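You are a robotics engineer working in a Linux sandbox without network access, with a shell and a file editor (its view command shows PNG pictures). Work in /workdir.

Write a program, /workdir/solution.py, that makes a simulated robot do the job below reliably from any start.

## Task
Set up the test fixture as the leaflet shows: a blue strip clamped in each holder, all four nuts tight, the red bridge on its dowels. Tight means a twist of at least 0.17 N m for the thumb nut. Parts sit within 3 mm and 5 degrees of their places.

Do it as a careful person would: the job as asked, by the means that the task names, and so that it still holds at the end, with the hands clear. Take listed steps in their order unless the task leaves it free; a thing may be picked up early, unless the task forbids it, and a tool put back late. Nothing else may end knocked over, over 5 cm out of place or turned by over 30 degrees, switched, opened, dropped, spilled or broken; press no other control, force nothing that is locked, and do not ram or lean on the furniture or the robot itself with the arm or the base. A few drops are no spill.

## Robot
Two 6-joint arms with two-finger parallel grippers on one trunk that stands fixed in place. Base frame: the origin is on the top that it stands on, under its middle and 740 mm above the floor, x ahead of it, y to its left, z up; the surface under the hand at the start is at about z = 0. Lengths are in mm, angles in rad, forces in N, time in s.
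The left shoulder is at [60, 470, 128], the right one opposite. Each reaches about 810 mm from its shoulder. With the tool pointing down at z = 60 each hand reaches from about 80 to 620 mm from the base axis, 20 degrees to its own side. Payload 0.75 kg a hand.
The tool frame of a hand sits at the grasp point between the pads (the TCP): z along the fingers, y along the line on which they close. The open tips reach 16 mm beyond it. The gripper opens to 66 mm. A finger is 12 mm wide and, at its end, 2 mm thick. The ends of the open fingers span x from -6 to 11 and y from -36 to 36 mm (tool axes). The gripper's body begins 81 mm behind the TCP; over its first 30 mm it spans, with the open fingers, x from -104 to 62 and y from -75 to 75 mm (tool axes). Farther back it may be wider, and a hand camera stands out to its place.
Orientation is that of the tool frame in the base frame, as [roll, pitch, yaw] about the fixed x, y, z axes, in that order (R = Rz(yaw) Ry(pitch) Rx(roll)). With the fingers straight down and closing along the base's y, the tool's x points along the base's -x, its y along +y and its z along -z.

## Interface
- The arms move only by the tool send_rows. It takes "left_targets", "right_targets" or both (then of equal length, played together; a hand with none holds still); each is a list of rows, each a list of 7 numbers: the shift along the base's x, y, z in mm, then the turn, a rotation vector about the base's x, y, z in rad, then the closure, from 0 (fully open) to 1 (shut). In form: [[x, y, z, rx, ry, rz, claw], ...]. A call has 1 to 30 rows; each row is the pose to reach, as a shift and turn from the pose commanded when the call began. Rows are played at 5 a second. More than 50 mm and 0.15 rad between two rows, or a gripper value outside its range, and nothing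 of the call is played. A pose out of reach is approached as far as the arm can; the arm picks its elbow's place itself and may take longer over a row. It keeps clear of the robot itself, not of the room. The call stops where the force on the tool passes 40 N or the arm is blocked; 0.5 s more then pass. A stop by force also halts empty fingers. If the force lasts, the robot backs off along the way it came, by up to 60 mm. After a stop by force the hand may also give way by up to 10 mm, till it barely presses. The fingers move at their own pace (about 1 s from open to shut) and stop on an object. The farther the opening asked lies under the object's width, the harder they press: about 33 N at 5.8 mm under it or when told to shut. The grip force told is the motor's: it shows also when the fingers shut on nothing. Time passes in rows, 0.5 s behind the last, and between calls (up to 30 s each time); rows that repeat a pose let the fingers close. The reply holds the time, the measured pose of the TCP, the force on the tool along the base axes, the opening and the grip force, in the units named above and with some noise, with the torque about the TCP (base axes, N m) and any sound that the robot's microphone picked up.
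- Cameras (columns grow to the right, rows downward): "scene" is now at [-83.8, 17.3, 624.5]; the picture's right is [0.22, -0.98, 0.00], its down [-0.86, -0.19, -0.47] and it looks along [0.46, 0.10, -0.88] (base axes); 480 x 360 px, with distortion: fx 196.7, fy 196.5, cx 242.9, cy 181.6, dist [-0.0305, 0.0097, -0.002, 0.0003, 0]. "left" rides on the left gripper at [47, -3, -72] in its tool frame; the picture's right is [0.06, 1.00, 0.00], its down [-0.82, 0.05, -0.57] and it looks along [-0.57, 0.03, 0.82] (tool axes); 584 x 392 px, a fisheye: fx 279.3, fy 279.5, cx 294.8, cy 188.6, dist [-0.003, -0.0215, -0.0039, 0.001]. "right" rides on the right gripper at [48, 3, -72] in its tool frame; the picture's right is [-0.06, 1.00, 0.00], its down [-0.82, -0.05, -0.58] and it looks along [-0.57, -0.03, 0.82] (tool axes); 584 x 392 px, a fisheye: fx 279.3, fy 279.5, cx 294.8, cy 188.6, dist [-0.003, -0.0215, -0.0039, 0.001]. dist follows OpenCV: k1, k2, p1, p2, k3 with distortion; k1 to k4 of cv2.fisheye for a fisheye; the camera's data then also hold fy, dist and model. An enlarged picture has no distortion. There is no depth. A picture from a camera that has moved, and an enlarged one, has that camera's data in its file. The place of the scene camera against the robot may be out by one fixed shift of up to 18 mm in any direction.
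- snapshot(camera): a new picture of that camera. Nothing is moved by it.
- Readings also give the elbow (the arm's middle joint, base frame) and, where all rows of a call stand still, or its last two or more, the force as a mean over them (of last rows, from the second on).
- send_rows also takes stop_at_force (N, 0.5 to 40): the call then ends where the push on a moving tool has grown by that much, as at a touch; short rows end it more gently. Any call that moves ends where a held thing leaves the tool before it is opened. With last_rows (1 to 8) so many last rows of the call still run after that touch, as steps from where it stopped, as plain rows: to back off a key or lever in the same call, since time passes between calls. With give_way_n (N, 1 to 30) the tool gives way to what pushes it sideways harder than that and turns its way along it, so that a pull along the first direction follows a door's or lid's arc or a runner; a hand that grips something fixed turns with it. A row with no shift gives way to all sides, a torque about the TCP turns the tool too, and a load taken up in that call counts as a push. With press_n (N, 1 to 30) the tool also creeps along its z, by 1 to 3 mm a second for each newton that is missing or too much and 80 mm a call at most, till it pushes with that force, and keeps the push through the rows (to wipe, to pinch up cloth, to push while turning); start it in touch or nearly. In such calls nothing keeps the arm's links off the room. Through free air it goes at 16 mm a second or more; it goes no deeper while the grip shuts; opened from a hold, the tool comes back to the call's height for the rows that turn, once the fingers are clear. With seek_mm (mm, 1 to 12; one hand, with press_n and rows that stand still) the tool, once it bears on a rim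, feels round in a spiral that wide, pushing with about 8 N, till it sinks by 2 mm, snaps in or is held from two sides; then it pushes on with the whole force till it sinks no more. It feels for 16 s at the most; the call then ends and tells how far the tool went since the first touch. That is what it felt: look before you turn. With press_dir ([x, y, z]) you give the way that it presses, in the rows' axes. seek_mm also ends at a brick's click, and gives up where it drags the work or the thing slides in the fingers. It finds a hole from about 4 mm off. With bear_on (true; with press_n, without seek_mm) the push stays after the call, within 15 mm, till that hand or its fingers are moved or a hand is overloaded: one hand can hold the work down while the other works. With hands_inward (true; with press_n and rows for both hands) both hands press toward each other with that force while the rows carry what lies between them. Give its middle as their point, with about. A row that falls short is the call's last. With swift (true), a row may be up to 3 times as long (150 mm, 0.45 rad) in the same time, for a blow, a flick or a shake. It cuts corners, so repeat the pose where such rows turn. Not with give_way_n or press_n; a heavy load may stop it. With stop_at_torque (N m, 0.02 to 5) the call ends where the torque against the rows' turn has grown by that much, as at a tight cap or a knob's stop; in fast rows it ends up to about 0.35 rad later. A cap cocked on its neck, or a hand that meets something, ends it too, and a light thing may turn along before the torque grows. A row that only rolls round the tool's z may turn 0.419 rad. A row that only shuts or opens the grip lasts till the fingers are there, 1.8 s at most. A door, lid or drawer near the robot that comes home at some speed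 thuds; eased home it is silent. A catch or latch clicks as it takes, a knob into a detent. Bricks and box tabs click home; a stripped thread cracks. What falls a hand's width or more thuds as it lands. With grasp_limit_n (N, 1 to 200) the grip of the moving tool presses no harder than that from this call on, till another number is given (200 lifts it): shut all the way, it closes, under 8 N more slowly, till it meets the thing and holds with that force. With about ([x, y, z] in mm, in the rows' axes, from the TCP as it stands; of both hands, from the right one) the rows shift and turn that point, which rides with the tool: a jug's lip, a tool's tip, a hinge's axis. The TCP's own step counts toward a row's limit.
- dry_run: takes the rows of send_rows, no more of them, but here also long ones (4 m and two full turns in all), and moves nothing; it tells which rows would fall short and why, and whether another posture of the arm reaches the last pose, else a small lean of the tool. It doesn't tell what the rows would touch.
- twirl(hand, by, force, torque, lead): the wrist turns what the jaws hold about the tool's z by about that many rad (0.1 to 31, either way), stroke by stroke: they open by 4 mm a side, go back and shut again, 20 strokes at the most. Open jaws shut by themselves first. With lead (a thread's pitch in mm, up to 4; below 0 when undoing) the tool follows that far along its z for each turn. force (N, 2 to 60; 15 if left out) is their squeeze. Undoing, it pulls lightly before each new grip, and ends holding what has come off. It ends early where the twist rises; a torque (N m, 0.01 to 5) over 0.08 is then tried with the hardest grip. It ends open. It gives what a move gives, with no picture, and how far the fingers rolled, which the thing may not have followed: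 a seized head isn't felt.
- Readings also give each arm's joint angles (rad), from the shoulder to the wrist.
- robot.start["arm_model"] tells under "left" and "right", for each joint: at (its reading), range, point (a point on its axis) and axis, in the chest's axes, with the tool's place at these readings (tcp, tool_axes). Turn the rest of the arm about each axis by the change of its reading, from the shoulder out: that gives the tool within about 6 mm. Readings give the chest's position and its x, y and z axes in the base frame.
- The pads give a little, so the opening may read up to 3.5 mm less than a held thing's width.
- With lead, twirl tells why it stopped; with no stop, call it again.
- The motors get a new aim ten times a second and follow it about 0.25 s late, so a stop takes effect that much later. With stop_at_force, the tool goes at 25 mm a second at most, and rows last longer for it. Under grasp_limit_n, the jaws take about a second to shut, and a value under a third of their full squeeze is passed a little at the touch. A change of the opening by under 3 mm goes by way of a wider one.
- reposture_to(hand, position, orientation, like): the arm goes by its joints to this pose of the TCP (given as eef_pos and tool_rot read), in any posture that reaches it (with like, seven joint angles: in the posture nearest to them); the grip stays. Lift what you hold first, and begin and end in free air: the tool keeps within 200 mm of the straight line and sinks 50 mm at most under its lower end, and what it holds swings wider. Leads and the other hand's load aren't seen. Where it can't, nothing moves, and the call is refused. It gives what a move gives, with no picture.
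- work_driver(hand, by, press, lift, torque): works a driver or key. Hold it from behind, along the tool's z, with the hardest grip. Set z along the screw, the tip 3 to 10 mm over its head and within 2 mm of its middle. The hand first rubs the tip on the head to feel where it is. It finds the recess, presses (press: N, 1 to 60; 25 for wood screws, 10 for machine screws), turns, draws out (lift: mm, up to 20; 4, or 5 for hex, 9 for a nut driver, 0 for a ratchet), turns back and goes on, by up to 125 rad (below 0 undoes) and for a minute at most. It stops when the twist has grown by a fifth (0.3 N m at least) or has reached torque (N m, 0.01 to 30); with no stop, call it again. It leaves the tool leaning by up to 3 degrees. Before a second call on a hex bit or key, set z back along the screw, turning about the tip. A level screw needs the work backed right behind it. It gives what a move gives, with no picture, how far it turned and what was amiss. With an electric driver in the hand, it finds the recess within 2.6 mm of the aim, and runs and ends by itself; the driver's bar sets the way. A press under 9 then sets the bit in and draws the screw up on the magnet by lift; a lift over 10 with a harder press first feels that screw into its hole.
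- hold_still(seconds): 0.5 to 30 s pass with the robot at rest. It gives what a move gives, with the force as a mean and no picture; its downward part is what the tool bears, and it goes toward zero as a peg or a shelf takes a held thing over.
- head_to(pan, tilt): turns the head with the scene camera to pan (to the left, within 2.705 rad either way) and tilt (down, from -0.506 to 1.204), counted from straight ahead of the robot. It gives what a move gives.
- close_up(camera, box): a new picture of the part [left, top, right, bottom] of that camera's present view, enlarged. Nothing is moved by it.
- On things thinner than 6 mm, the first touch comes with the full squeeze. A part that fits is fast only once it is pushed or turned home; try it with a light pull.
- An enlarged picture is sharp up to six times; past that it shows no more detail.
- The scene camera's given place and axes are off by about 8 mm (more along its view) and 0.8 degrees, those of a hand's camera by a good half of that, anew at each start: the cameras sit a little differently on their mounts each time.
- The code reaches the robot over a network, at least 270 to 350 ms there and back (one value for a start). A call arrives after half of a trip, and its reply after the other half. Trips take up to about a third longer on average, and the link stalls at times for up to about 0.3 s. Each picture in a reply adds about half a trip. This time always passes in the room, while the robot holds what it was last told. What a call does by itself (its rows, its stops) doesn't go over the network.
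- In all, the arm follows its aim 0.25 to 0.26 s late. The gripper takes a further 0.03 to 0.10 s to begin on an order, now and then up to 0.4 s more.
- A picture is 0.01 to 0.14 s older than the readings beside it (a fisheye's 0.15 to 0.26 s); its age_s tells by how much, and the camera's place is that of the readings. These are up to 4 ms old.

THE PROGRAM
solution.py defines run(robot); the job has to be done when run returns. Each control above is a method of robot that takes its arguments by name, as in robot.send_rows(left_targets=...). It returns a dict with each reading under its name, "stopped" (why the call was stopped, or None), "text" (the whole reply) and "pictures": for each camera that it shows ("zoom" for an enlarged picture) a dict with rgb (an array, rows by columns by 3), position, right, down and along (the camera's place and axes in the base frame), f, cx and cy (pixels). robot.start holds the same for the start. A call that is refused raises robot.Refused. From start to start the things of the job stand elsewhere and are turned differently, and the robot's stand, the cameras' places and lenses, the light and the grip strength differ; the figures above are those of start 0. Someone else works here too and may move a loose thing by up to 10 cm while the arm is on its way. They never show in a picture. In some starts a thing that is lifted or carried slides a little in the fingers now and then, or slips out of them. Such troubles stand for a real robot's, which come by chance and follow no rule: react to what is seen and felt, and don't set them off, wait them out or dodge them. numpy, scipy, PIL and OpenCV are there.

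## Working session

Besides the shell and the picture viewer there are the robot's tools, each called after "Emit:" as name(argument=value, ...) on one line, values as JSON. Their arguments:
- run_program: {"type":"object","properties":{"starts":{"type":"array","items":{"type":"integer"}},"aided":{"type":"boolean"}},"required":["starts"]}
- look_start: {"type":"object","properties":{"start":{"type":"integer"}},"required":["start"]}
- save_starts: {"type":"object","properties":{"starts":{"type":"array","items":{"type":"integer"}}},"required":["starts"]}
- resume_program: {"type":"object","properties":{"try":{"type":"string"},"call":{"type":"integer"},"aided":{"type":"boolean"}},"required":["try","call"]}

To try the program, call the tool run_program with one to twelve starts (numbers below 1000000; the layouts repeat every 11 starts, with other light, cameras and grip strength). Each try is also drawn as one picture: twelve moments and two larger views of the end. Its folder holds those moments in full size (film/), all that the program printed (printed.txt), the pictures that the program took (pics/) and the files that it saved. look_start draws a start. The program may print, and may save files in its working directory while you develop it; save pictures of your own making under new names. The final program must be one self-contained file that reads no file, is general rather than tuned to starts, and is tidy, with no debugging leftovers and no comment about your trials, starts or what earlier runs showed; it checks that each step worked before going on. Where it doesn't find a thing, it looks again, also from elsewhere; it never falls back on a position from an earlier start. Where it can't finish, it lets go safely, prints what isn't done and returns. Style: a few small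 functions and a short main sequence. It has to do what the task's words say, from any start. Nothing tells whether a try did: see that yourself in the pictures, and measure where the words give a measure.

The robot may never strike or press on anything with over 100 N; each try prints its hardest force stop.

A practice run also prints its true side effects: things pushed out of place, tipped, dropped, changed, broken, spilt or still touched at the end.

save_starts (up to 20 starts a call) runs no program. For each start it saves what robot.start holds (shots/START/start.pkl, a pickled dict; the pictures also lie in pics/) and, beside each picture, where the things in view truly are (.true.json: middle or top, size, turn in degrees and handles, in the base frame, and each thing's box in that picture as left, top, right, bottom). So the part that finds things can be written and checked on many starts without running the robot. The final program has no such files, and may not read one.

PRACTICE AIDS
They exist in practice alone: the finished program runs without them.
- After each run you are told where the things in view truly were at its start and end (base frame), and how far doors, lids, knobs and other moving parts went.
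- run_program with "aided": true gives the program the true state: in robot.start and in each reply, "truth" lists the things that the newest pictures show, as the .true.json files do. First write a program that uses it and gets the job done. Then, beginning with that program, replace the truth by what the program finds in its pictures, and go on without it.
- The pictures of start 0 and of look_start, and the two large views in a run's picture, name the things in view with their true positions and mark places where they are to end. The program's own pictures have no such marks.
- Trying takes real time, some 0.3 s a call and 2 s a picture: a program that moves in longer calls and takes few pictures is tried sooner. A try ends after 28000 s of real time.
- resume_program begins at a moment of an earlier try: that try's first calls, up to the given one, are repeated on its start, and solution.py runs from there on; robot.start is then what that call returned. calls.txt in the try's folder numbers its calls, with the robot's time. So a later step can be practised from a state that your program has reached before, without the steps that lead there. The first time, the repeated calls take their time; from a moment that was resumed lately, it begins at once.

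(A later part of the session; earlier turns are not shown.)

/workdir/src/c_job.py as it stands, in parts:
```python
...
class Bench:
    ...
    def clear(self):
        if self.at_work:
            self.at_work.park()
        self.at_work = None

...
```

```bash
cd /workdir; cat src/b_arm.py
```

```text
# ---------------------------------------------------------------- the arms

JOINTS = [0, 1, 3, 4, 5, 6]
OPENING = 66
FINGERTIP = 16  # beyond the tool's origin
WRIST = (0, 0, -200)
HAND_BOX = [110, 0, 480, 260]


class Trouble(Exception):
    """A step did not work."""


class Arm:
    """One arm, moved in true poses: it learns by how much its readings and its camera's mount are off."""

    def __init__(self, robot, side):
        self.robot, self.side, self.sign = robot, side, 1 if side == "left" else -1
        self.reply, self.opening = robot.start, OPENING
        model, chest = robot.start["arm_model"][side], robot.start["chest position"]
        self.zero, self.axes = np.array(model["at"])[JOINTS], unit(np.array(model["axis"])[JOINTS])
        self.points = np.array(model["point"])[JOINTS] + chest
        self.tool = pose(np.add(model["tcp"], chest), Rotation.from_matrix(model["tool_axes"]).inv().as_rotvec())
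        self.roll_axis = self.reading()[:3, 2]  # as commanded, that is without the sag
        self.given_mount, self.calibrated = None, False
        self.errors = np.zeros(15)  # of the six joints, the camera's mount and the place of the base
        self.cov = np.diag(np.repeat([.007, .04, 4, .008, 16, 1], [3, 3, 3, 3, 2, 1]) ** 2)

    def read(self, name):
        return np.array(self.reply[f"{self.side}_{name}"])

    def reading(self):
        return pose(self.read("eef_pos"), Rotation.from_euler("xyz", self.read("tool_rot")).as_rotvec())

    def chain(self, angles):
        """The tool's pose and its Jacobian."""
        T, axes, points = np.eye(4), [], []
        for axis, point, turn in zip(self.axes, self.points, angles - self.zero):
            axes.append(T[:3, :3] @ axis)
            points.append(apply(T, point))
            T = T @ pose(point, axis * turn) @ pose(-point)
        T = T @ self.tool
        return T, np.c_[np.cross(axes, T[:3, 3] - points), axes].T

    def correction(self, angles, errors):
        """What takes a pose as read to the true one."""
        return pose(errors[12:]) @ self.chain(angles + errors[:6])[0] @ inv(self.chain(angles)[0])

    def true_pose(self, errors=None):
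        errors = self.errors if errors is None else errors
        return self.correction(self.read("joint angles")[JOINTS], errors) @ self.reading()

    def reading_for(self, goal):
        angles = self.read("joint angles")[JOINTS]
        for _ in range(25):
            now, J = self.chain(angles + self.errors[:6])
            step = solve(J, offset(goal, pose(self.errors[12:]) @ now))
            angles = angles + step * .3 / max(.3, abs(step).max())
        return inv(self.correction(angles, self.errors)) @ goal

    def outward(self, T):
        """The level direction away from the shoulder."""
        return unit((T[:3, 3] - self.points[1]) * (1, 1, 0))

    def stretch(self, T):
        return norm(apply(T, WRIST) - self.points[1])

    # Seeing

    def mount(self, errors):
        return self.given_mount @ pose6(errors[6:12])

    def locate(self, view):
        view.camera = self.true_pose() @ self.mount(self.errors)
        view.fingers = [(whole_fingers(self.read("finger_gap")), self.true_pose())]

    def look(self):
        view = View(self.robot.close_up(camera=self.side, box=HAND_BOX)["pictures"]["zoom"])
        self.given_mount = inv(self.reading()) @ view.camera
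        self.locate(view)
        return view

    def learn(self, view, bodies, predict, cover):
        """A Kalman step from bodies whose pose before the camera should be predict(errors)."""
        self.cov[:6, :6] += np.diag(np.repeat([.0007, .0015], 3) ** 2)
        expected = predict(self.errors)
        H = np.stack([vector6(inv(expected) @ predict(self.errors + d)) / 1e-5 for d in np.eye(15) * 1e-5], 1)
        spread = H @ self.cov @ H.T
        fit = view.fit(bodies, view.camera @ expected, 1.5 * spread + doubt(.7, .003), cover)
        if fit.score < .33:
            return False
        gain = self.cov @ H.T @ inv(spread + 4 * fit.cov)
        self.errors = self.errors + gain @ vector6(inv(view.camera @ expected) @ fit.pose)
        self.cov = self.cov - gain @ (spread + 4 * fit.cov) @ gain.T
        return True

    def learn_mount(self, view):
        view.fingers = []
        self.learn(view, [(finger_tips(OPENING), np.eye(4))], lambda errors: inv(self.mount(errors)), ())
        self.locate(view)

    def learn_place(self, view, bench, cover=()):
        def plate(errors):
            return inv(self.true_pose(errors) @ self.mount(errors)) @ bench.plate
        seen = self.learn(view, [(solids, inv(bench.plate) @ T) for solids, T in bench.fixture()], plate, cover)
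        self.locate(view)
        return seen

    # Moving

    def rows_to(self, goal, step):
        """Rows along a straight line; the yaw never passes through facing away from the bench's middle."""
        inward = upright((0, 0, 0), -self.sign * np.pi / 2)
        start, end = self.reading(), self.reading_for(goal)
        a, b = (Rotation.from_matrix((inward.T @ T @ DOWN)[:3, :3]).as_euler("xyz") for T in (start, end))
        shift = end[:3, 3] - start[:3, 3]
        count = int(min(28, max(norm(shift) / step, norm(b - a) / .13))) + 1
        rows = []
        for share in np.arange(1, count + 1) / count:
            turned = inward @ pose(turn=Rotation.from_euler("xyz", a + share * (b - a)).as_rotvec()) @ DOWN
            rows.append([*(share * shift), *offset(turned, start)[3:]])
        return rows

    def targets(self, rows):
        claw = 1 - self.opening / OPENING
        return {f"{self.side}_targets": [[float(v) for v in (*row, claw)] for row in rows]}

    def command(self, control, **arguments):
        try:
            self.reply = control(**arguments)
        except self.robot.Refused as refusal:
            raise Trouble(refusal) from None

    def send(self, rows, **options):
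        """Plays rows and tells whether a twist stopped them. Any other stop is trouble."""
        self.command(self.robot.send_rows, **self.targets([*rows, rows[-1]]), **options)
        stop = self.reply["stopped"]
        self.roll_axis = self.reading()[:3, 2] if stop else apply(pose(turn=rows[-1][3:]), self.roll_axis)
        if stop and "torque" not in stop:
            raise Trouble(stop)
        return bool(stop)

    def move(self, goal, step=25):
        self.send(self.rows_to(goal, step))
        if "out of reach" in self.reply["text"] and norm(offset(goal, self.true_pose())[:3]) > 20:
            raise Trouble("the hand does not get there")

    def reposture(self, goal):
        """Commands a pose outright, so that the roll axis is known exactly."""
        aim = self.reading_for(goal)
        self.command(self.robot.reposture_to, hand=self.side, like=self.read("joint angles").tolist(),
                     position=aim[:3, 3].tolist(),
                     orientation=Rotation.from_matrix(aim[:3, :3]).as_euler("xyz").tolist())
        self.roll_axis = aim[:3, 2]

    def sway(self, dx, dy, down=0, yaw=0):
        """A row that takes the fingertips sideways by the wrist alone, as it sticks less than the elbow."""
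        lever = -self.reading()[:3, :3] @ WRIST
        tilt = np.array([dy, -dx, 0]) / (FINGERTIP - lever[2])
        return np.r_[np.cross(tilt, lever) - (0, 0, down), tilt + (0, 0, yaw)]

    def grip(self, opening):
        self.opening = opening
        self.send([np.zeros(6)])

    def open_for(self, width):
        self.grip(min(width + 14, 60))

    def rolled(self):
        """The last joint's angle, counted about the tool's z."""
        return self.read("joint angles")[-1] * (self.axes[-1] @ self.tool[:3, 2])

    def roll(self, opening, angle, **options):
        """Sets the jaws, then turns the last joint alone to that angle."""
        self.opening, by = opening, angle - self.rolled()
        turns = np.linspace(0, by, int(abs(by) / .39) + 2)
        return self.send([(0, 0, 0, *(self.roll_axis * turn)) for turn in turns], **options)

    def reaches(self, goal, margin):
        """Whether the hand can go down to the goal, with that margin towards the shoulder."""
        if self.stretch(goal) > 565:
            return False
        nearer = pose(-margin * self.outward(goal)) @ goal
        path = *self.route(goal, 130), raised(goal, -15), raised(nearer, -15), raised(nearer, 100)
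        rows = [self.rows_to(T, 50)[-1] for T in path]
        return "short" not in self.robot.dry_run(**self.targets(rows))["text"]

    def rise(self, height):
        for _ in range(3):
            now = self.true_pose()
            if now[2, 3] < height - 8:
                self.move(raised(now, height - now[2, 3] + 8), step=15)

    def route(self, goal, height):
        """Waypoints over the fixture and round the camera's mast."""
        a, b = (raised(T, max(0, height - T[2, 3])) for T in (self.true_pose(), goal))
        ahead = [pose((140 - T[0, 3], 0, 0)) @ T for T in (a, b) if T[0, 3] < 50 and abs(T[1, 3]) < 220]
        return [*ahead, b] if norm(a[:2, 3] - b[:2, 3]) > 40 else [b]

    def travel(self, goal, height=130):
        self.rise(height)
        for waypoint in self.route(goal, height):
            self.move(waypoint)
        if goal[2, 3] < height:
            self.move(goal, step=12)

    def park(self):
        self.travel(upright((260, 400 * self.sign, 220), -.4 * self.sign) @ DOWN)
```

```bash
cd /workdir; head -c 29000 src/c_job.py
```

```text
# ---------------------------------------------------------------- the bench

NUT_RUN = 6  # from the start of the thread down to the disc
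SEATS = {HOLDER: [pose((0, y, z)) for y, z in PADS],
         STRIP: [pose((0, y, z + RIB_TOP)) for y, z in PADS],
         DISC: [pose((x, y, z + 19.8)) for x, y, z in STUDS],
         NUT: [pose((x, y, z + 28.8 + NUT_RUN)) for x, y, z in STUDS],
         BRIDGE: [upright((0, PADS[0][0], PLATE_TOP), np.pi / 2)]}


class Bench:
    """Where the base plate is, what is built on it so far, and where loose parts were last seen."""

    def __init__(self, robot):
        self.robot, self.camera, self.plate = robot, None, None
        self.arms, self.at_work = [Arm(robot, side) for side in ("right", "left")], None
        self.built, self.loose = {kind: [] for kind in SEATS}, {kind: [] for kind in SEATS}
        self.missed = []  # places at which no part could be picked up

    def fixture(self):
        return [(PLATE.solids, self.plate)] + [(kind.solids, T) for kind in SEATS for T in self.built[kind]]

    def look(self, middle, half):
        scene = View(self.robot.start["pictures"]["scene"])
        corners = scene.pixels(np.eye(4), np.c_[rectangle(-half, half, -half, half) + middle[:2], np.zeros(4)])
        corners = corners.clip(0, np.array(scene.rgb.shape[1::-1]) - 1)
        box = np.r_[corners.min(0), corners.max(0)].tolist()
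        view = View(self.robot.close_up(camera="scene", box=box)["pictures"]["zoom"])
        if self.camera is not None:
            view.camera = self.camera
        return view

    def find_plate(self):
        for middle in ((150, 0), (200, 220), (200, -220)):
            for guess in self.look(middle, 200).candidates(PLATE, (*middle, 0), 200, count=2):
                view = self.look(guess[:2, 3], 130)
                fit = max((view.fit_part(PLATE, guess @ upright((0, 0, 0), yaw), doubt((5, 5, 12), .015))
                           for yaw in (0, np.pi)), key=lambda f: f.score)
                if fit.score > .55:
                    self.plate = upright((*fit.pose[:2, 3], 0), yaw_of(fit.pose))
                    self.camera = self.plate @ inv(fit.pose) @ view.camera
                    return
        raise Trouble("the base plate is not to be seen")

    def find(self, view, kind, middle, half, tilt, known=()):
        """Poses of further loose parts of this kind that a view shows at about the height of the middle."""
        found, known = [], [*known, *self.built[kind]]
        for guess in view.candidates(kind, middle, half):
            if all(apart(guess, T) > 18 for T in found + known):
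                sight = np.r_[6 * unit(apply(inv(guess), view.camera[:3, 3])), 0, 0, 0]
                fit = view.fit_part(kind, guess, doubt(2, (tilt, tilt, .04)) + np.outer(sight, sight), self.fixture())
                if fit.score > kind.least and all(apart(fit.pose, T) > 18 for T in found + known):
                    found.append(fit.pose)
        return found

    def lookouts(self, kind):
        """Views, each with a place and a tilt to search: the usual ones first, then those of the hand cameras."""
        self.clear()
        for s in SIGNS:
            yield self.look((120, 250 * s), 210), (120, 250 * s, kind.rests_at), .01
        view = self.look(self.plate[:2, 3], 160)
        for height in (10, 40, 65):
            yield view, (*self.plate[:2, 3], height), .1
        for s in SIGNS:
            yield self.look((380, 230 * s), 210), (380, 230 * s, 0), .01
        for s in SIGNS:
            for x, y, yaw in ((130, 210, 1.5), (30, 130, 1.5), (60, 200, .3), (200, 250, 0)):
                place = upright((x, y * s, 190), -yaw * s)
                arm = self.arm_for(place)
                with suppress(Trouble):
                    arm.travel(place @ DOWN)
                view = arm.look()
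                for height in (2, 18, 42, 64):
                    yield view, (x, y * s, height), .1

    def survey(self, kind, needed):
        self.loose[kind] = loose = []
        for view, middle, tilt in self.lookouts(kind):
            loose += self.find(view, kind, middle, 250, tilt, loose)
            if sum(self.misses(T) < 2 for T in loose) >= needed:
                break
        if not loose:
            raise Trouble(f"no {kind.name} is to be seen")

    def next_pair(self, kind):
        """The farthest free seat and the nearest part, which leaves the near seats for the awkward parts."""
        seats = [self.plate @ seat for seat in SEATS[kind]]
        free = [seat for seat in seats if all(apart(seat, T) > 1 for T in self.built[kind])]
        if len(self.loose[kind]) < len(free):
            self.survey(kind, len(free))
        seat = max(free, key=lambda seat: max(apart(seat, T) for T in self.loose[kind]))
        self.loose[kind].sort(key=lambda T: (self.misses(T), apart(T, seat)))
        return self.loose[kind].pop(0), seat

    def misses(self, T):
        return sum(apart(T, missed) < 15 for missed in self.missed)

    def clear(self):
        if self.at_work:
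            self.at_work.park()
        self.at_work = None

    def arm_for(self, T, other=False):
        """The arm on that side of the plate (or the other one), calibrated and with the bench to itself."""
        arm = self.arms[int(T[1, 3] > self.plate[1, 3]) ^ other]
        if arm is not self.at_work:
            self.clear()
        self.at_work = arm
        if not arm.calibrated:
            self.calibrate(arm)
        return arm

    def calibrate(self, arm):
        seen = 0
        arm.grip(OPENING)
        for shift, yaw in (((45, 50, 175), .7), ((60, 40, 160), 2.2), ((25, 30, 150), 0)):
            arm.travel(upright(self.plate[:3, 3] + np.multiply(shift, (1, arm.sign, 1)), -yaw * arm.sign) @ DOWN)
            view = arm.look()
            arm.learn_mount(view)
            seen += arm.learn_place(view, self)
        arm.calibrated = seen >= 2
        if not arm.calibrated:
            raise Trouble(f"the {arm.side} camera does not make out the fixture")


# ---------------------------------------------------------------- the steps

def misfit(kind, T, goal):
    """How far the part's holes or ends are from those of the goal at the most: sideways, and in height."""
    ends = [(kind.span * s, 0, 0) for s in SIGNS]
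    errors = apply(T, ends) - apply(goal, ends)
    return norm(errors[:, :2], axis=1).max(), abs(errors[:, 2]).max()


def facing(kind, T, yaw):
    """The same part's pose, counted with the yaw nearest to the given one."""
    turn = yaw - yaw_of(T)
    return T @ upright((0, 0, 0), turn if kind.round else np.pi * round(turn / np.pi))


@dataclass
class Grasp:
    arm: Arm
    kind: Kind
    width: float
    held: np.ndarray    # the part's pose in the tool frame
    source: np.ndarray
    seat: np.ndarray

    def part(self):
        return self.arm.true_pose() @ self.held

    def hand(self, T, over=0):
        """The pose of the tool that holds the part so high over T."""
        return raised(T @ inv(self.held), over)

    def holds(self):
        return self.arm.opening == 0 and abs(self.arm.read("finger_gap") - self.width) < 4.5


def choose_grasp(arm, kind, part, seat, variant):
    """The least leaning grasp that the arm can take both where the part lies and where it is to go, if any."""
    def reachable(T):
        heading = np.arctan2(*arm.outward(T)[1::-1])
        yaws = heading + arm.sign * np.roll([0, .6, 1.2, -.6], -variant) if kind.round else [heading / 2]
        turned = (facing(kind, T, yaw - hold.yaw) for yaw in yaws)
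        return next((P for P in turned if arm.reaches(P @ hand, margin)), None)

    for margin, hold in product((12, 0), kind.holds):
        arm.open_for(hold.width)
        goal = seat if hold.firm else pose(60 * arm.outward(part)) @ level(part)
        for lean in (0, -.25, .2, -.4, .35, .5):
            tips = raised(upright(hold.place, hold.yaw), 4 * abs(lean))
            hand = tips @ pose(turn=(0, lean, 0)) @ DOWN @ pose((-3, 0, -FINGERTIP))
            if (end := reachable(goal)) is not None and (start := reachable(level(part))) is not None:
                return Grasp(arm, kind, hold.width, inv(hand), start, end)
    return None


def step_down(grasp, goal, down, gain):
    """Goes down by so much and steers towards the goal. Returns the height over it."""
    dx, dy, _, _, _, yaw = gain * offset(goal, grasp.part())
    row = grasp.arm.sway(*np.clip((dx, dy), -3, 3), down, np.clip(yaw, -.1, .1))
    grasp.arm.send([row / 2, row])
    if grasp.arm.opening == 0 and not grasp.holds():
        raise Trouble(f"the {grasp.kind.name} has slipped")
    return offset(grasp.part(), goal)[2]


def bears(arm, heights):
    """Whether the hand, which has come down by way of these heights, now bears on something."""
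    push = arm.read("contact_force")[2]
    return push > 18 or (push > 8 and (heights[-1] < 5.5 or heights[-3] - heights[-1] < 1))


def come_down(grasp, goal, within):
    """Comes onto the goal from above only, so that the big joints never have to turn back."""
    heights = [np.inf, np.inf, offset(grasp.part(), goal)[2]]
    while len(heights) < 17 and not bears(grasp.arm, heights):
        if heights[-1] < within + .4 and misfit(grasp.kind, grasp.part(), goal)[0] < within:
            break
        heights.append(step_down(grasp, goal, np.clip(.8 * heights[-1], 0, 6), gain=.8))
    return heights[-1]


def lower(grasp, goal, steer_above):
    """Lowers the part until it bears on something, then eases off. Returns its height over the goal."""
    heights = [np.inf] * 7
    while len(heights) < 37:
        heights.append(step_down(grasp, goal, 3, gain=.6 * (heights[-1] > steer_above)))
        if bears(grasp.arm, heights) or heights[-7] - heights[-1] < 1.5 or heights[-1] < -2.5:
            break
    grasp.arm.send([grasp.arm.sway(0, 0, -6)])
    return heights[-1]


def pick(bench, grasp):
    arm, kind = grasp.arm, grasp.kind
    arm.travel(grasp.hand(grasp.source, 70))
    for over in (30, 12):
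        view = arm.look()
        sightings = (T for up, tilt in ((0, .01), (-6, .1), (12, .1), (-18, .1))
                     for T in bench.find(view, kind, raised(grasp.source, up)[:3, 3], 100, tilt))
        part = next((T for T in sightings if apart(T, grasp.source) < 25), None)
        if part is None:
            raise Trouble(f"the {kind.name} is not where it was")
        grasp.source = level(facing(kind, part, yaw_of(grasp.source)))
        arm.move(grasp.hand(grasp.source, over), step=10)
    if come_down(grasp, grasp.source, .8) > 5:
        raise Trouble(f"the fingers do not get round the {kind.name}")
    arm.grip(0)
    if not grasp.holds():
        raise Trouble(f"the fingers missed the {kind.name}")
    arm.send([arm.sway(*8 * arm.outward(part)[:2], down=-8)])  # a rising arm drifts towards its shoulder


def see_held(bench, grasp):
    """Measures where the hand is, how the part sits in it and, for a strip, where its holder has settled."""
    arm, kind = grasp.arm, grasp.kind
    view = arm.look()
    arm.learn_place(view, bench, [(kind.solids, grasp.part())])
    firm, slid = (view.fit_part(kind, grasp.part(), cov) for cov in (doubt(2, .03), doubt(3, .12)))
    fit = slid if slid.score > firm.score + .08 else firm
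    if fit.score < kind.least:
        raise Trouble(f"the {kind.name} does not sit in the hand as it was taken")
    grasp.held = inv(arm.true_pose()) @ facing(kind, fit.pose, yaw_of(grasp.part()))
    if kind is STRIP:
        play, cover = doubt((1, 1, .1), (.001, .001, .015)), [(kind.solids, fit.pose), (PLATE.solids, bench.plate)]
        grasp.seat = raised(view.fit_part(HOLDER, raised(grasp.seat, -RIB_TOP), play, cover).pose, RIB_TOP)


def carry(grasp, to, over):
    grasp.arm.travel(grasp.hand(to, over), height=112 + offset(grasp.hand(to), to)[2])


def place(bench, grasp):
    """Lowers the part onto its seat. If it comes down on a rim, it is lifted and aimed anew."""
    entry = grasp.kind.entry
    for _ in range(5):
        carry(grasp, grasp.seat, entry + 30)
        see_held(bench, grasp)
        grasp.arm.move(grasp.hand(grasp.seat, entry + 14), step=6)
        come_down(grasp, raised(grasp.seat, entry + 6), 1.5)
        see_held(bench, grasp)
        come_down(grasp, raised(grasp.seat, entry + 2), .6)
        if lower(grasp, grasp.seat, entry - 3) < entry / 2:
            return
    raise Trouble(f"the {grasp.kind.name} does not go down on its seat")


def shift(bench, grasp):
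    """Moves a part a short way over the bench, so that it can then be taken properly."""
    try:
        pick(bench, grasp)
        grasp.arm.move(grasp.hand(grasp.seat, 20), step=6)
        lower(grasp, grasp.seat, np.inf)
    finally:
        release(grasp)


def put_back(grasp):
    """Returns what is still in the hand to where it was taken from."""
    if grasp.holds():
        with suppress(Trouble):
            carry(grasp, grasp.source, 20)
    if grasp.holds():
        lower(grasp, grasp.source, 0)


def release(grasp):
    grasp.arm.open_for(grasp.width)
    grasp.arm.move(raised(grasp.arm.true_pose(), 55), step=8)


def inspect(bench, arm, kind, seat):
    """The pose of the part at a seat, or None, and whether it sits right."""
    view = arm.look()
    arm.learn_place(view, bench, [(kind.solids, seat)])
    fit = view.fit_part(kind, seat, doubt(2, .03), bench.fixture())
    sideways, height = misfit(kind, fit.pose, seat)
    if fit.score < kind.least:
        return None, False
    slope = 2 * kind.span * abs(fit.pose[2, 0])
    return fit.pose, sideways < 2.8 and height < 3 and slope < kind.entry / 4


def install(bench, kind):
    part, seat = bench.next_pair(kind)
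    grasps = (choose_grasp(bench.arm_for(part, other), kind, part, seat, bench.misses(part)) for other in (False, True))
    grasp = next(filter(None, grasps), None)
    bench.missed.append(part)
    if not grasp:
        raise Trouble(f"the {kind.name} is out of reach")
    if apart(grasp.seat, seat) > 1:
        shift(bench, grasp)
        raise Trouble(f"the {kind.name} cannot be taken as it lies")
    try:
        pick(bench, grasp)
        bench.missed.pop()
        place(bench, grasp)
    except Trouble:
        put_back(grasp)
        if apart(grasp.part(), seat) > 20:  # else it may have fallen into its place
            raise
    finally:
        release(grasp)
    part, seated = inspect(bench, grasp.arm, kind, seat)
    if not seated:
        bench.loose[kind] += [part] if part is not None else []
        raise Trouble(f"the {kind.name} does not sit in its place")
    bench.built[kind].append(seat)


STROKE = 2.7
TWIST = .24, .36  # N m as read, with the wrist's friction: what counts as tight, and what is aimed for


def straddle(bench, arm, nut, ahead, tips):
    """Brings the open fingers round a nut, which then lies `ahead` along the tool's x and `tips` below the tips."""
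    nut = facing(NUT, nut, STROKE / 2 - .5 * arm.sign)
    grasp = Grasp(arm, NUT, NUT.holds[0].width, inv(pose((ahead, 0, tips + FINGERTIP)) @ DOWN), nut, nut)
    arm.open_for(grasp.width)
    arm.travel(grasp.hand(nut, 78))
    arm.reposture(grasp.hand(nut, 73))
    arm.move(grasp.hand(nut, 28), step=10)
    view = arm.look()
    arm.learn_place(view, bench, [(NUT.solids, nut)])
    fit = view.fit_part(NUT, nut, doubt((.5, .5, 4), .01), bench.fixture())
    if fit.score < NUT.least:
        raise Trouble("a thumb nut is not on its stud")
    nut = raised(nut, offset(fit.pose, nut)[2])
    arm.move(grasp.hand(nut, 12), step=6)
    come_down(grasp, nut, .8)
    return grasp


def run_down(arm):
    """Spins a nut stroke by stroke until it meets its disc."""
    start = arm.rolled()
    arm.send([arm.sway(0, 0, 3)])
    for _ in range(18):
        if arm.roll(0, start + STROKE, stop_at_torque=.13):
            return
        arm.roll(34, start)


def wring(arm):
    """Turns a nut on in small steps, until the twist is reached or the fingers begin to roll off."""
    start, twists = arm.reading(), [0, 0]
    while len(twists) < 18 and np.mean(twists[-2:]) < TWIST[1] and apart(arm.reading(), start) < 7:
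        arm.send([(0, 0, 0, *.12 * arm.roll_axis)] * 2)
        twists.append(-arm.read("wrist_torque") @ arm.roll_axis)
    if np.convolve(twists, [.5, .5]).max() < TWIST[0]:
        raise Trouble("a thumb nut does not get tight")


def tighten(bench, stud):
    nut = bench.plate @ stud
    arm, tight = bench.arm_for(nut), raised(nut, -NUT_RUN)
    bench.built[NUT] = [T for T in bench.built[NUT] if apart(T, nut) > 1]
    for turn, ahead, tips in ((run_down, 0, 6.5), (wring, 3, 3.5)):
        grasp = straddle(bench, arm, raised(nut, -NUT_RUN / 2), ahead, tips)
        try:
            arm.grip(0)
            turn(arm)
        finally:
            release(grasp)
    if not inspect(bench, arm, NUT, tight)[1]:
        raise Trouble("a thumb nut is not down on its disc")
    bench.built[NUT].append(tight)


def persist(step, *arguments, tries=9):
    for _ in range(tries - 1):
        with suppress(Trouble):
            return step(*arguments)
    return step(*arguments)


def fitting(*kinds):
    return [(f"fit a {kind.name}", install, kind) for kind in kinds for _ in SEATS[kind]]


def run(robot):
    bench = Bench(robot)
    todo = (fitting(HOLDER, STRIP, DISC, NUT)
            + [("tighten a thumb nut", tighten, stud) for stud in SEATS[NUT]]
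            + fitting(BRIDGE))
    try:
        persist(bench.find_plate, tries=2)
        while todo:
            _, step, what = todo[0]
            persist(step, bench, what)
            todo.pop(0)
    except Trouble as trouble:
        print(f"Stopped: {trouble}. Not done:", ", ".join(name for name, *_ in todo))
    with suppress(Trouble):
        persist(bench.clear, tries=3)
```

```bash
cd /workdir; tail -c +29001 src/c_job.py; cat src/z_dev.py; cat build.sh
```

```text
# ---- development wrapper
import pickle as _pk, time as _time, sys as _sys
np.set_printoptions(precision=2, suppress=True, linewidth=200)
_run, _fit, _N, _LOG, _ARMS, _T = run, View.fit, [0], [], {}, [0]
_DEG = np.array([1, 1, 1, 57.3, 57.3, 57.3])
_ainit = Arm.__init__
def _ai(self, robot, side):
    _ainit(self, robot, side); _ARMS[side] = self
Arm.__init__ = _ai
def _tinit(self, *a):
    Exception.__init__(self, *a); print(f"TROUBLE #{_N[0]}", *a)
Trouble.__init__ = _tinit
def _dfit(self, bodies, guess, cov, cover=(), tint=None):
    f = _fit(self, bodies, guess, cov, cover, tint)
    name = next((k.name for k in (PLATE, HOLDER, STRIP, DISC, NUT, BRIDGE) if k.solids is bodies[0][0]), "fingers")
    who = _sys._getframe(2).f_code.co_name
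    print(f"      fit {who} {name} score {f.score:.2f} size {f.size:.0f} d", offset(f.pose, guess) * _DEG, "at", f.pose[:3, 3])
    if not hasattr(self, "_im"):
        self._im, self._k, self._n = cv2.resize(self.rgb[..., ::-1], None, fx=1.5, fy=1.5, interpolation=cv2.INTER_CUBIC), 0, _N[0]
    P = self.outline(bodies, f.pose, [*cover, *self.fingers])[:, :3]
    for u in np.round((self.pixels(f.pose, P) + .5) * 1.5 - .5).astype(int):
        self._im[u[1], u[0]] = [(0, 0, 255), (0, 255, 0), (255, 0, 255), (255, 255, 0)][self._k % 4]
    self._k += 1
    cv2.imwrite(f"fit_{self._n:04d}.jpg", self._im, [cv2.IMWRITE_JPEG_QUALITY, 93])
    _LOG.append(dict(call="fit", n=self._n, name=name, camera=self.camera.copy(), guess=guess, cov=cov, fit=vars(f), who=who))
    return f
View.fit = _dfit
def _state(b):
    return dict(camera=b.camera, plate=b.plate, at_work=b.at_work and b.at_work.side, missed=list(b.missed),
                built={k.name: list(v) for k, v in b.built.items()}, loose={k.name: list(v) for k, v in b.loose.items()},
                arms=[{k: getattr(a, k) for k in ("opening", "roll_axis", "given_mount", "calibrated", "errors")} | dict(cov=a.cov.copy()) for a in b.arms])
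def _wrap_step(f):
    def g(bench, what):
        print(f"===== #{_N[0]} t{_T[0]:.0f} {f.__name__}", what.name if isinstance(what, Kind) else what[:3, 3])
        _LOG.append(dict(call="state", n=_N[0], state=_state(bench)))
        return f(bench, what)
    return g
install, tighten = _wrap_step(install), _wrap_step(tighten)
def _wrap_motion(f):
    def g(grasp, *a):
        n = _N[0]; r = f(grasp, *a)
        print(f"  > {f.__name__} {_N[0] - n} calls", offset(grasp.part(), a[0] if a else grasp.seat) * _DEG)
        return r
    return g
come_down, lower = map(_wrap_motion, (come_down, lower))
class _Spy:
    def __init__(s, r): s._r, s.start, s.Refused = r, r.start, r.Refused
    def __getattr__(s, name):
        def call(**k):
            r = getattr(s._r, name)(**k); _N[0] += 1; _T[0] = r.get("time", _T[0])
            _LOG.append(dict(call=name, n=_N[0], args=k, reply=r))
            side = next((x for x in ("left", "right") if x + "_targets" in k or k.get("hand") == x), None)
            fr = _sys._getframe(1)
            while fr.f_code.co_name in ("command", "send"): fr = fr.f_back
            who = fr.f_code.co_name
            if name == "dry_run": print(f"  #{_N[0]} dry", r["text"][:200])
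            elif side:
                a = _ARMS[side]; a.reply = r; T = a.true_pose()
                print(f"  #{_N[0]} t{r['time']:.0f} {who} {side[0]}", np.array(k.get(side + "_targets", [[0] * 3])[-1][:3]).round(1), "->", T[:3, 3].round(1), Rotation.from_matrix((T @ DOWN)[:3, :3]).as_euler("xyz", degrees=True).round(1), "F", r[side + "_contact_force"], r[side + "_wrist_torque"][2], "gap", r[side + "_finger_gap"], r["stopped"] or "", *[l for l in r["text"].split("\n") if not l.startswith(("left_", "right_", "left joints", "right joints", "chest", "head", "time", "stop"))])
            else: print(f"  #{_N[0]} {name} {k.get('camera')}")
            return r
        return call
def run(robot):
    try:
        _run(_Spy(robot))
    except Exception:
        import traceback; traceback.print_exc(file=_sys.stdout)
    finally:
        _pk.dump(dict(start=robot.start, log=_LOG), open("log.pkl", "wb"))
        print("END", _N[0], "calls", _time.process_time(), "s cpu")
        print(" " * 2500)
#!/bin/bash
cd /workdir
if [ "$1" = final ]; then cat src/a_vision.py src/b_arm.py src/c_job.py > solution.py; else cat src/a_vision.py src/b_arm.py src/c_job.py src/z_dev.py $1 > solution.py; fi
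cat src/a_vision.py src/b_arm.py src/c_job.py > tools/sol.py
python3 -c "import solution"
```

```bash
cd /workdir; cat tools/story.sh; tools/story.sh runs/015_* | cut -c1-220; cat tools/strokes.py; cat tools/resume.py
```

```text
#!/bin/bash
# short story of runs
for d in "$@"; do echo "--- $d"; awk '/^=====/{step=$4" "$5" "$6" "$7} /TROUBLE/{print "  ["step"]",$0} /> slide/{s[step]++} /^Stopped|^END|Traceback|Error/{print} END{for(k in s) print "  slides",k,s[k]}' $d/printed.txt | cut -c1-170; done
--- runs/015_start23
  [install strip  ] TROUBLE #140 the strip does not sit in its place
  [install thumb nut ] TROUBLE #390 the thumb nut is not where it was
END 844 calls 116.384392556 s cpu
--- runs/015_start25
  [install strip holder ] TROUBLE #106 the strip holder cannot be taken as it lies
END 913 calls 119.802542248 s cpu
--- runs/015_start26
  [install strip holder ] TROUBLE #106 the strip holder cannot be taken as it lies
  [install clamp disc ] TROUBLE #287 the clamp disc is not where it was
END 844 calls 115.080642778 s cpu
--- runs/015_start28
  [install strip holder ] TROUBLE #98 the strip holder cannot be taken as it lies
  [install strip  ] TROUBLE #167 stopped in row 8 (left hand): the held thing left the tool; the commanded pose is now the measured one
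  [install strip  ] TROUBLE #179 the strip is not where it was
END 902 calls 123.058588548 s cpu
--- runs/015_start30
  [install strip holder ] TROUBLE #67 the strip holder is not where it was
  [install strip  ] TROUBLE #199 the strip does not sit in its place
  [install clamp disc ] TROUBLE #262 stopped in row 9 (left hand): the held thing left the tool; the commanded pose is now the measured one
  [install thumb nut ] TROUBLE #436 the thumb nut is not where it was
  [tighten [ 50. -58.] TROUBLE #768 a thumb nut does not get tight
  [tighten [ 50. -58.] TROUBLE #799 a thumb nut does not get tight
  [tighten [-50. -58. 78.8]] TROUBLE #895 a thumb nut does not get tight
END 1008 calls 132.083393195 s cpu
--- runs/015_start31
  [install strip holder ] TROUBLE #100 the strip holder cannot be taken as it lies
  [install clamp disc ] TROUBLE #287 stopped in row 9 (right hand): the held thing left the tool; the commanded pose is now the measured one
  [install thumb nut ] TROUBLE #583 the thumb nut is not where it was
END 939 calls 116.995854577 s cpu
--- runs/015_start32
  [install strip holder ] TROUBLE #94 the strip holder cannot be taken as it lies
END 857 calls 112.881722281 s cpu
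--- runs/015_start33
  [install strip holder ] TROUBLE #94 the strip holder cannot be taken as it lies
  [install bridge  ] TROUBLE #816 the bridge is not where it was
END 862 calls 121.593950999 s cpu
--- runs/015_start35
  [install clamp disc ] TROUBLE #326 stopped in row 1 (left hand): the held thing left the tool; the commanded pose is now the measured one
  [install thumb nut ] TROUBLE #390 the thumb nut is not where it was
END 885 calls 115.821218869 s cpu
--- runs/015_start38
  [install strip holder ] TROUBLE #99 the strip holder cannot be taken as it lies
  [install strip holder ] TROUBLE #143 the strip holder cannot be taken as it lies
END 918 calls 121.983823118 s cpu
--- runs/015_start40
  [install strip holder ] TROUBLE #102 the strip holder cannot be taken as it lies
  [install thumb nut ] TROUBLE #496 the thumb nut is not where it was
END 869 calls 114.617888586 s cpu
import pickle, numpy as np, sys
for d in sys.argv[1:]:
    L=[e for e in pickle.load(open(f'runs/{d}/log.pkl','rb'))['log'] if 'reply' in e]; print(d)
    out=[];n=0
    for p,e in zip(L,L[1:]):
        if e['call']=='reposture_to':
            if out: print('  ',' | '.join(out))
            out=[];n=0
        if 'stop_at_torque' in e['args']:
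            s='left' if 'left_targets' in e['args'] else 'right'; r=e['reply']; n+=1
            dq=abs(r[s+'_joint angles'][6]-p['reply'][s+'_joint angles'][6]); dp=np.subtract(r[s+'_eef_pos'],p['reply'][s+'_eef_pos'])
            if n==1: z0=p['reply'][s+'_eef_pos'][2]; out.append(f"{s[0]} #{e['n']}")
            if n==5: out.append(f"ecc {np.linalg.norm(dp[:2]):.1f}")
            if r['stopped'] or dq<2: out.append(f"{n}: {dq:.2f} off {np.linalg.norm(dp[:2]):.1f} z {r[s+'_eef_pos'][2]-z0:.1f} "+('' if not r['stopped'] else 'T' if 'torque' in r['stopped'] else 'EJECT'))
    print('  ',' | '.join(out))
"""resume.py run n 'python body using bench' : builds a solution.py that goes on from a logged state"""
import pickle, sys, base64, subprocess, zlib
run, n, body = sys.argv[1], int(sys.argv[2]), sys.argv[3]
if body.endswith('.py'): body = open(body).read()
D = pickle.load(open(f'runs/{run}/log.pkl', 'rb'))
state = [e for e in D['log'] if e['call'] == 'state' and e['n'] <= n][-1]['state']
last = [e for e in D['log'] if 'reply' in e and e['n'] <= n and 'left_eef_pos' in e['reply'] and e['call'] not in ('close_up','dry_run')][-1]['reply']
last = {k: v for k, v in last.items() if k != 'pictures'}
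start = dict(D['start']); sc = dict(start['pictures']['scene']); sc['rgb'] = sc['rgb'] * 0; start['pictures'] = {'scene': sc}
blob = base64.b64encode(zlib.compress(pickle.dumps((state, last, start)))).decode()
open('/tmp/res.py', 'w').write(f'''
import base64 as _b, zlib as _z
def _run(robot):
    state, last, robot.start = _pk.loads(_z.decompress(_b.b64decode("{blob}")))
    bench = Bench(robot)
    bench.camera, bench.plate, bench.missed = state["camera"], state["plate"], state["missed"]
    for k in SEATS: bench.built[k], bench.loose[k] = state["built"][k.name], []
    for a, s in zip(bench.arms, state["arms"]):
        vars(a).update(s); a.reply = last
        if a.side == state["at_work"]: bench.at_work = a
''' + ''.join('    ' + l + '\n' for l in body.split('\n')))
subprocess.run(['./build.sh', '/tmp/res.py'])
```

```bash
cd /workdir; cat > tools/wring.py <<'EOF'
import pickle, numpy as np, sys, glob
for d in sorted(sum((glob.glob('runs/'+a) for a in sys.argv[1:]), [])):
    L=[e for e in pickle.load(open(f'{d}/log.pkl','rb'))['log'] if 'reply' in e]; print(d)
    seq=[]
    def flush():
        if seq: print('  ', seq[0], ' '.join(seq[1:]))
        seq.clear()
    for p,e in zip(L,L[1:]):
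        s='left' if 'left_targets' in e['args'] else 'right'
        rows=e['args'].get(s+'_targets')
        if e['call']=='send_rows' and len(rows)==3 and abs(np.linalg.norm(rows[0][3:6])-.12)<1e-3 and np.linalg.norm(rows[0][:3])==0:
            r=e['reply']
            if not seq: p0=np.array(p['reply'][s+'_eef_pos']); seq.append(f"{s[0]}#{e['n']} g{p['reply'][s+'_gripper_force']:.0f} t0={p['reply'][s+'_wrist_torque'][2]:.2f}|")
            seq.append(f"{100*r[s+'_wrist_torque'][2]:.0f}({np.linalg.norm((r[s+'_eef_pos']-p0)[:2]):.1f})")
        else: flush()
EOF
python3 tools/wring.py '015_*'; ls runs/015_start30 | grep -v fit_; 
```

```text
runs/015_start23
   r#575 g33 t0=0.03| 14(0.2) 26(0.4) 34(0.9) 39(1.2)
   r#638 g33 t0=-0.01| 30(0.2) 19(0.4) 5(0.6) 14(0.8) 32(0.9) 27(1.1) 27(1.3) 15(1.8) 14(2.0) 31(2.2) 24(2.5) 12(2.9) 4(3.6) 28(4.1) 30(4.4) 27(4.5)
   l#710 g33 t0=-0.01| 22(0.1) 17(0.5) 12(0.9) 38(1.3) 34(2.1) 18(2.9) 2(3.4) 24(3.5) 31(3.6) 22(3.3) 15(2.5) 9(2.5) 30(2.3) 18(1.4) 18(1.1) 5(1.2)
   l#785 g32 t0=0.02| 34(0.1) 24(0.1) 4(0.4) 16(0.4) 34(1.4) 27(2.6) 16(4.0) 23(5.1) 29(6.3) 56(6.5)
runs/015_start25
   l#648 g32 t0=-0.06| 16(1.2) 30(1.9) 39(2.8) 29(4.3) 21(5.3) 24(5.5) 40(5.8) 50(7.0)
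   l#711 g32 t0=0.02| 34(0.2) 57(1.0)
   r#769 g32 t0=0.03| 17(0.1) 24(0.3) 31(0.5) 40(0.6) 31(0.8) 19(1.0) 20(1.1) 48(1.5) 48(1.8)
   r#833 g32 t0=0.04| 30(0.1) 31(0.3) 32(0.6) 15(0.6) 28(0.8) 46(0.9)
runs/015_start26
   l#609 g33 t0=-0.01| 24(0.7) 15(2.1) 22(3.7) 42(4.5) 46(5.9)
   l#674 g33 t0=-0.07| 24(0.5) 30(1.0) 41(1.4) 36(2.5)
   r#736 g33 t0=-0.03| 33(0.1) 27(0.3) 15(0.8) 29(0.9) 44(1.1)
   r#796 g33 t0=0.02| 32(0.1) 39(0.2) 28(0.4) 22(0.6) 21(0.8) 47(0.9) 39(1.1)
runs/015_start28
   l#634 g28 t0=-0.06| 31(1.0) 25(2.3) 17(3.7) 4(4.2) 16(5.1) 31(6.1) 26(7.7)
   l#700 g28 t0=-0.02| 20(0.9) 0(2.2) 28(2.6) 31(4.0) 24(5.4) 21(7.9)
   r#765 g28 t0=-0.01| 20(0.3) 27(0.9) 21(1.3) 8(1.5) 12(1.8) 30(2.1) 22(2.5) 14(3.1) 4(3.3) 21(4.1) 28(4.3) 19(4.9) 9(5.2) 16(5.6) 22(6.2) 21(6.7)
   r#838 g28 t0=0.02| 16(0.3) 2(0.6) 21(0.9) 24(1.2) 36(1.6) 26(2.0) 18(2.3) 8(3.2) 33(3.3) 34(4.2) 19(4.3) 12(5.3) 27(6.0) 39(6.6) 27(6.7) 15(6.0)
runs/015_start30
   r#620 g20 t0=-0.04| 27(0.3) 23(0.6) 21(0.9) 9(1.5) 14(1.9) 19(2.0) 26(2.5) 9(3.1) 11(3.6) 21(4.2) 34(4.2) 24(4.7) 22(5.6) 14(7.2)
   r#690 g19 t0=0.01| 15(0.3) 10(0.7) 10(1.0) 22(1.2) 28(1.4) 17(1.7) 15(1.9) 10(2.3) 10(2.6) 22(3.4) 16(3.2) 7(3.6) 5(4.8) 24(5.3) 24(6.1) 16(6.6)
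   l#763 g20 t0=-0.02| 27(0.7) 14(1.9) -2(3.4) 14(4.7) 22(6.3) 12(8.1)
   l#794 g20 t0=0.01| 24(0.4) 8(1.2) 5(2.3) 13(4.0) 27(5.2) 12(7.1)
   l#825 g20 t0=-0.04| 27(0.5) 29(0.9) 22(1.9) 13(3.5) 16(4.9) 22(5.0) 25(5.1) 34(6.7) 32(8.5)
   l#890 g20 t0=-0.01| 27(0.7) 16(2.0) 7(3.4) 14(5.2) 14(6.0) 24(7.7)
   l#923 g20 t0=-0.01| 20(0.3) 18(1.1) 11(1.5) 2(1.9) 13(2.3) 27(3.5) 21(4.2) 11(3.7) 20(3.3) 29(3.5) 16(3.5) 17(3.4) 5(3.6) 18(3.5) 27(3.6) 27(3.6)
runs/015_start31
   l#687 g22 t0=0.01| 21(0.8) 16(2.3) 22(3.9) 27(4.9) 12(6.7) 32(8.4)
   l#749 g21 t0=-0.01| 26(0.5) 21(1.3) 23(2.2) 26(3.6) 25(4.9) 21(6.2) 19(7.1)
   r#814 g21 t0=0.01| 30(0.3) 19(0.6) 14(1.1) 16(1.5) 12(1.6) 30(1.9) 20(2.4) 12(2.7) 3(3.0) 20(3.3) 21(3.7) 18(3.4) 10(3.8) 20(4.5) 24(5.2) 25(6.2)
   r#886 g21 t0=-0.02| 18(0.4) 19(0.8) 24(1.1) 15(1.4) 16(2.1) 9(2.5) 21(2.9) 28(3.5) 20(4.1) 15(4.9) 16(5.9) 31(7.1)
runs/015_start32
   l#601 g29 t0=0.02| 32(0.2) 19(1.3) 7(3.1) 14(3.8) 34(5.1) 35(6.6) 24(8.3)
   l#664 g29 t0=-0.02| 13(0.3) 10(0.7) 14(1.4) 31(2.2) 25(3.5) 4(5.8) 14(6.8) 39(6.9) 42(8.4)
   r#728 g29 t0=0.01| 22(0.3) 18(0.7) 13(1.2) 31(1.6) 33(1.9) 24(2.6) 30(2.9) 24(3.3) 15(3.5) 21(3.7) 30(4.0) 33(4.2) 32(4.4) 40(4.0) 20(3.5) 12(3.3)
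   r#800 g29 t0=0.02| 12(0.4) 12(1.1) 21(1.5) 27(2.0) 24(2.3) 35(2.6) 26(2.6) 21(3.4) 9(3.4) 39(3.8) 38(3.7)
runs/015_start33
   l#584 g28 t0=-0.04| 18(1.0) 35(2.1) 33(3.3) 25(4.2) 15(3.5) 23(4.6) 42(5.8) 35(6.8)
   l#649 g28 t0=0.03| 7(0.9) 17(1.4) 31(2.4) 35(3.1) 23(4.4) 12(5.1) 25(5.3) 39(6.3) 44(7.8)
   r#716 g28 t0=0.04| 29(0.3) 19(0.5) 13(0.7) 20(1.0) 34(1.1) 28(1.4) 15(1.6) 3(1.9) 25(2.1) 27(2.5) 28(2.4) 15(2.7) 12(3.1) 34(3.6) 21(4.3) 15(5.3)
   r#789 g28 t0=0.02| 26(0.1) 24(0.3) 14(1.1) 8(1.3) 21(1.0) 29(1.4) 30(1.2) 17(1.7) 10(2.1) 24(2.0) 30(2.1) 21(2.2) 11(2.3) 12(2.8) 29(2.9) 23(3.1)
runs/015_start35
   r#574 g23 t0=-0.02| 26(0.2) 20(0.6) 13(1.1) 10(1.3) 18(1.4) 31(1.4) 27(1.7) 17(2.4) 11(2.9) 13(3.3) 27(3.3) 23(4.2) 15(4.8) 13(5.2) 18(5.6) 22(4.7)
   r#647 g23 t0=-0.01| 27(0.1) 23(0.9) 23(0.5) 16(0.8) 21(1.0) 24(1.3) 23(1.6) 8(1.8) 11(2.3) 23(2.4) 34(2.6) 14(2.9) 18(3.4) 12(3.8) 34(4.3) 19(5.0)
   l#720 g23 t0=-0.05| 25(0.4) 17(0.8) 12(0.8) 12(1.1) 28(1.8) 27(2.8) 18(4.3) 18(5.0) 17(5.5) 32(6.8) 39(7.9)
   l#787 g23 t0=-0.09| 25(0.2) 17(0.8) 16(1.9) 8(2.8) 21(3.6) 33(4.5) 22(5.1) 13(4.1) 20(3.1) 33(2.7) 22(2.2) 15(2.0) 5(2.1) 30(2.3) 22(2.5) 25(3.0)
runs/015_start38
   l#628 g33 t0=0.04| 28(0.8) 18(2.6) 8(3.9) 29(4.2) 40(5.3) 26(7.4)
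   l#689 g33 t0=-0.02| 9(0.9) 16(1.7) 37(2.3) 33(3.3) 28(4.4) 3(6.0) 17(6.6) 35(6.0) 34(7.4)
   r#760 g33 t0=-0.07| 5(0.4) 27(0.8) 11(1.1) -5(1.7) -14(2.2) 26(2.3) 14(2.8) -3(3.4) -19(4.0) 10(4.5) 22(5.1) 7(5.3) -13(5.9) 9(6.1) 52(7.2)
   r#836 g33 t0=-0.03| 18(0.3) 18(0.6) 21(0.8) 32(1.1) 31(1.4) 30(1.6) 13(1.8) 14(2.3) 26(2.5) 49(2.2)
runs/015_start40
   l#624 g33 t0=-0.03| 42(0.3) 26(1.5)
   l#682 g33 t0=-0.06| 17(0.9) 10(2.0) 7(3.4) 23(3.8) 28(5.2) 20(7.4)
   r#746 g33 t0=0.00| 13(0.1) 13(0.1) 20(0.2) 35(0.5) 44(1.1)
   r#812 g33 t0=-0.01| 15(0.3) 23(0.5) 25(0.8) 33(0.9) 39(1.0)
calls.txt
film
film.png
log.pkl
pics
printed.txt
solution.py
```

```bash
cd /workdir; python3 - <<'EOF'
import json,glob
for s in range(11):
    f=glob.glob(f'shots/{s}/pics/*scene*.true.json')[0]
    D=json.load(open(f))
    things=D if isinstance(D,list) else D.get('things',D)
    print('---',s)
    for t in things:
        n=t.get('name')
        if s==0 or not any(k in n for k in ('nut','disc','strip','bridge','stud','dowel','pad')):
            print('  ',{k:v for k,v in t.items() if k not in('box','handles')})
EOF
```

```text
--- 0
   {'name': 'strip holder', 'centre': [24.0, 239.0, 11.0], 'size': [36.0, 124.0, 22.0], 'yaw': -65.0, 'tilt': 0, 'foot_top_z': [0.0, 22.0]}
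   {'name': 'test strip', 'centre': [177.0, 303.0, 21.0], 'size': [19.0, 76.0, 2.0], 'yaw': -97.0, 'tilt': 0, 'foot_top_z': [20.0, 22.0]}
   {'name': 'clamp disc', 'centre': [80.0, -131.0, 9.0], 'size': [34.0, 34.0, 9.0], 'yaw': -92.0, 'tilt': 0, 'foot_top_z': [4.0, 13.0]}
   {'name': 'clamp disc', 'centre': [79.0, -191.0, 9.0], 'size': [34.0, 34.0, 9.0], 'yaw': -92.0, 'tilt': 0, 'foot_top_z': [4.0, 13.0]}
   {'name': 'strip holder', 'centre': [-8.0, 336.0, 11.0], 'size': [36.0, 124.0, 22.0], 'yaw': -93.0, 'tilt': 0, 'foot_top_z': [0.0, 22.0]}
   {'name': 'test strip', 'centre': [171.0, 253.0, 21.0], 'size': [19.0, 76.0, 2.0], 'yaw': -97.0, 'tilt': 0, 'foot_top_z': [20.0, 22.0]}
   {'name': 'clamp disc', 'centre': [77.0, -251.0, 9.0], 'size': [34.0, 34.0, 9.0], 'yaw': -92.0, 'tilt': 0, 'foot_top_z': [4.0, 13.0]}
   {'name': 'clamp disc', 'centre': [76.0, -311.0, 9.0], 'size': [34.0, 34.0, 9.0], 'yaw': -92.0, 'tilt': 0, 'foot_top_z': [4.0, 13.0]}
   {'name': 'shadow bridge', 'centre': [213.0, -145.0, 23.0], 'size': [78.0, 26.0, 45.0], 'yaw': -105.0, 'tilt': 0, 'foot_top_z': [0.0, 45.0]}
   {'name': 'thumb nut', 'centre': [14.0, -130.0, 12.0], 'size': [25.0, 25.0, 15.0], 'yaw': -92.0, 'tilt': 0, 'foot_top_z': [4.0, 19.0]}
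   {'name': 'thumb nut', 'centre': [13.0, -189.0, 12.0], 'size': [25.0, 25.0, 15.0], 'yaw': -92.0, 'tilt': 0, 'foot_top_z': [4.0, 19.0]}
   {'name': 'thumb nut', 'centre': [11.0, -249.0, 12.0], 'size': [25.0, 25.0, 15.0], 'yaw': -92.0, 'tilt': 0, 'foot_top_z': [4.0, 19.0]}
   {'name': 'thumb nut', 'centre': [10.0, -309.0, 12.0], 'size': [25.0, 25.0, 15.0], 'yaw': -92.0, 'tilt': 0, 'foot_top_z': [4.0, 19.0]}
   {'name': 'strip carton', 'centre': [540.0, 560.0, 23.0], 'size': [130.0, 85.0, 45.0], 'yaw': -83.0, 'tilt': 0, 'foot_top_z': [0.0, 45.0]}
   {'name': 'strip rest', 'centre': [174.0, 278.0, 10.0], 'size': [100.0, 80.0, 20.0], 'yaw': -97.0, 'tilt': 0, 'foot_top_z': [0.0, 20.0]}
   {'name': 'gear carton', 'centre': [540.0, 820.0, 35.0], 'size': [160.0, 110.0, 70.0], 'yaw': -97.0, 'tilt': 0, 'foot_top_z': [0.0, 70.0]}
--- 1
   {'name': 'clamp tray', 'centre': [218.0, 287.0, 5.0], 'size': [260.0, 155.0, 9.0], 'yaw': 94.0, 'tilt': 0, 'foot_top_z': [0.0, 9.0]}
--- 2
   {'name': 'clamp tray', 'centre': [227.0, 292.0, 5.0], 'size': [260.0, 155.0, 9.0], 'yaw': 84.0, 'tilt': 0, 'foot_top_z': [0.0, 9.0]}
--- 3
   {'name': 'leaflet', 'centre': [434.0, 92.0, 133.0], 'size': [420.0, 193.0, 265.0], 'yaw': -94.0, 'tilt': 0, 'foot_top_z': [0.0, 265.0]}
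--- 4
   {'name': 'clamp tray', 'centre': [74.0, -232.0, 5.0], 'size': [260.0, 155.0, 9.0], 'yaw': -95.0, 'tilt': 0, 'foot_top_z': [0.0, 9.0]}
--- 5
   {'name': 'gear carton', 'centre': [540.0, 820.0, 35.0], 'size': [160.0, 110.0, 70.0], 'yaw': -97.0, 'tilt': 0, 'foot_top_z': [0.0, 70.0]}
--- 6
   {'name': 'gear carton', 'centre': [540.0, 820.0, 35.0], 'size': [160.0, 110.0, 70.0], 'yaw': -97.0, 'tilt': 0, 'foot_top_z': [0.0, 70.0]}
--- 7
   {'name': 'clamp tray', 'centre': [61.0, -214.0, 5.0], 'size': [260.0, 155.0, 9.0], 'yaw': -97.0, 'tilt': 0, 'foot_top_z': [0.0, 9.0]}
--- 8
   {'name': 'clamp tray', 'centre': [227.0, 278.0, 5.0], 'size': [260.0, 155.0, 9.0], 'yaw': 83.0, 'tilt': 0, 'foot_top_z': [0.0, 9.0]}
--- 9
   {'name': 'leaflet', 'centre': [430.0, 155.0, 133.0], 'size': [420.0, 193.0, 265.0], 'yaw': -95.0, 'tilt': 0, 'foot_top_z': [0.0, 265.0]}
--- 10
   {'name': 'clamp tray', 'centre': [82.0, -239.0, 5.0], 'size': [260.0, 155.0, 9.0], 'yaw': -100.0, 'tilt': 0, 'foot_top_z': [0.0, 9.0]}
   {'name': 'leaflet', 'centre': [403.0, 166.0, 133.0], 'size': [420.0, 193.0, 265.0], 'yaw': -103.0, 'tilt': 0, 'foot_top_z': [0.0, 265.0]}
```

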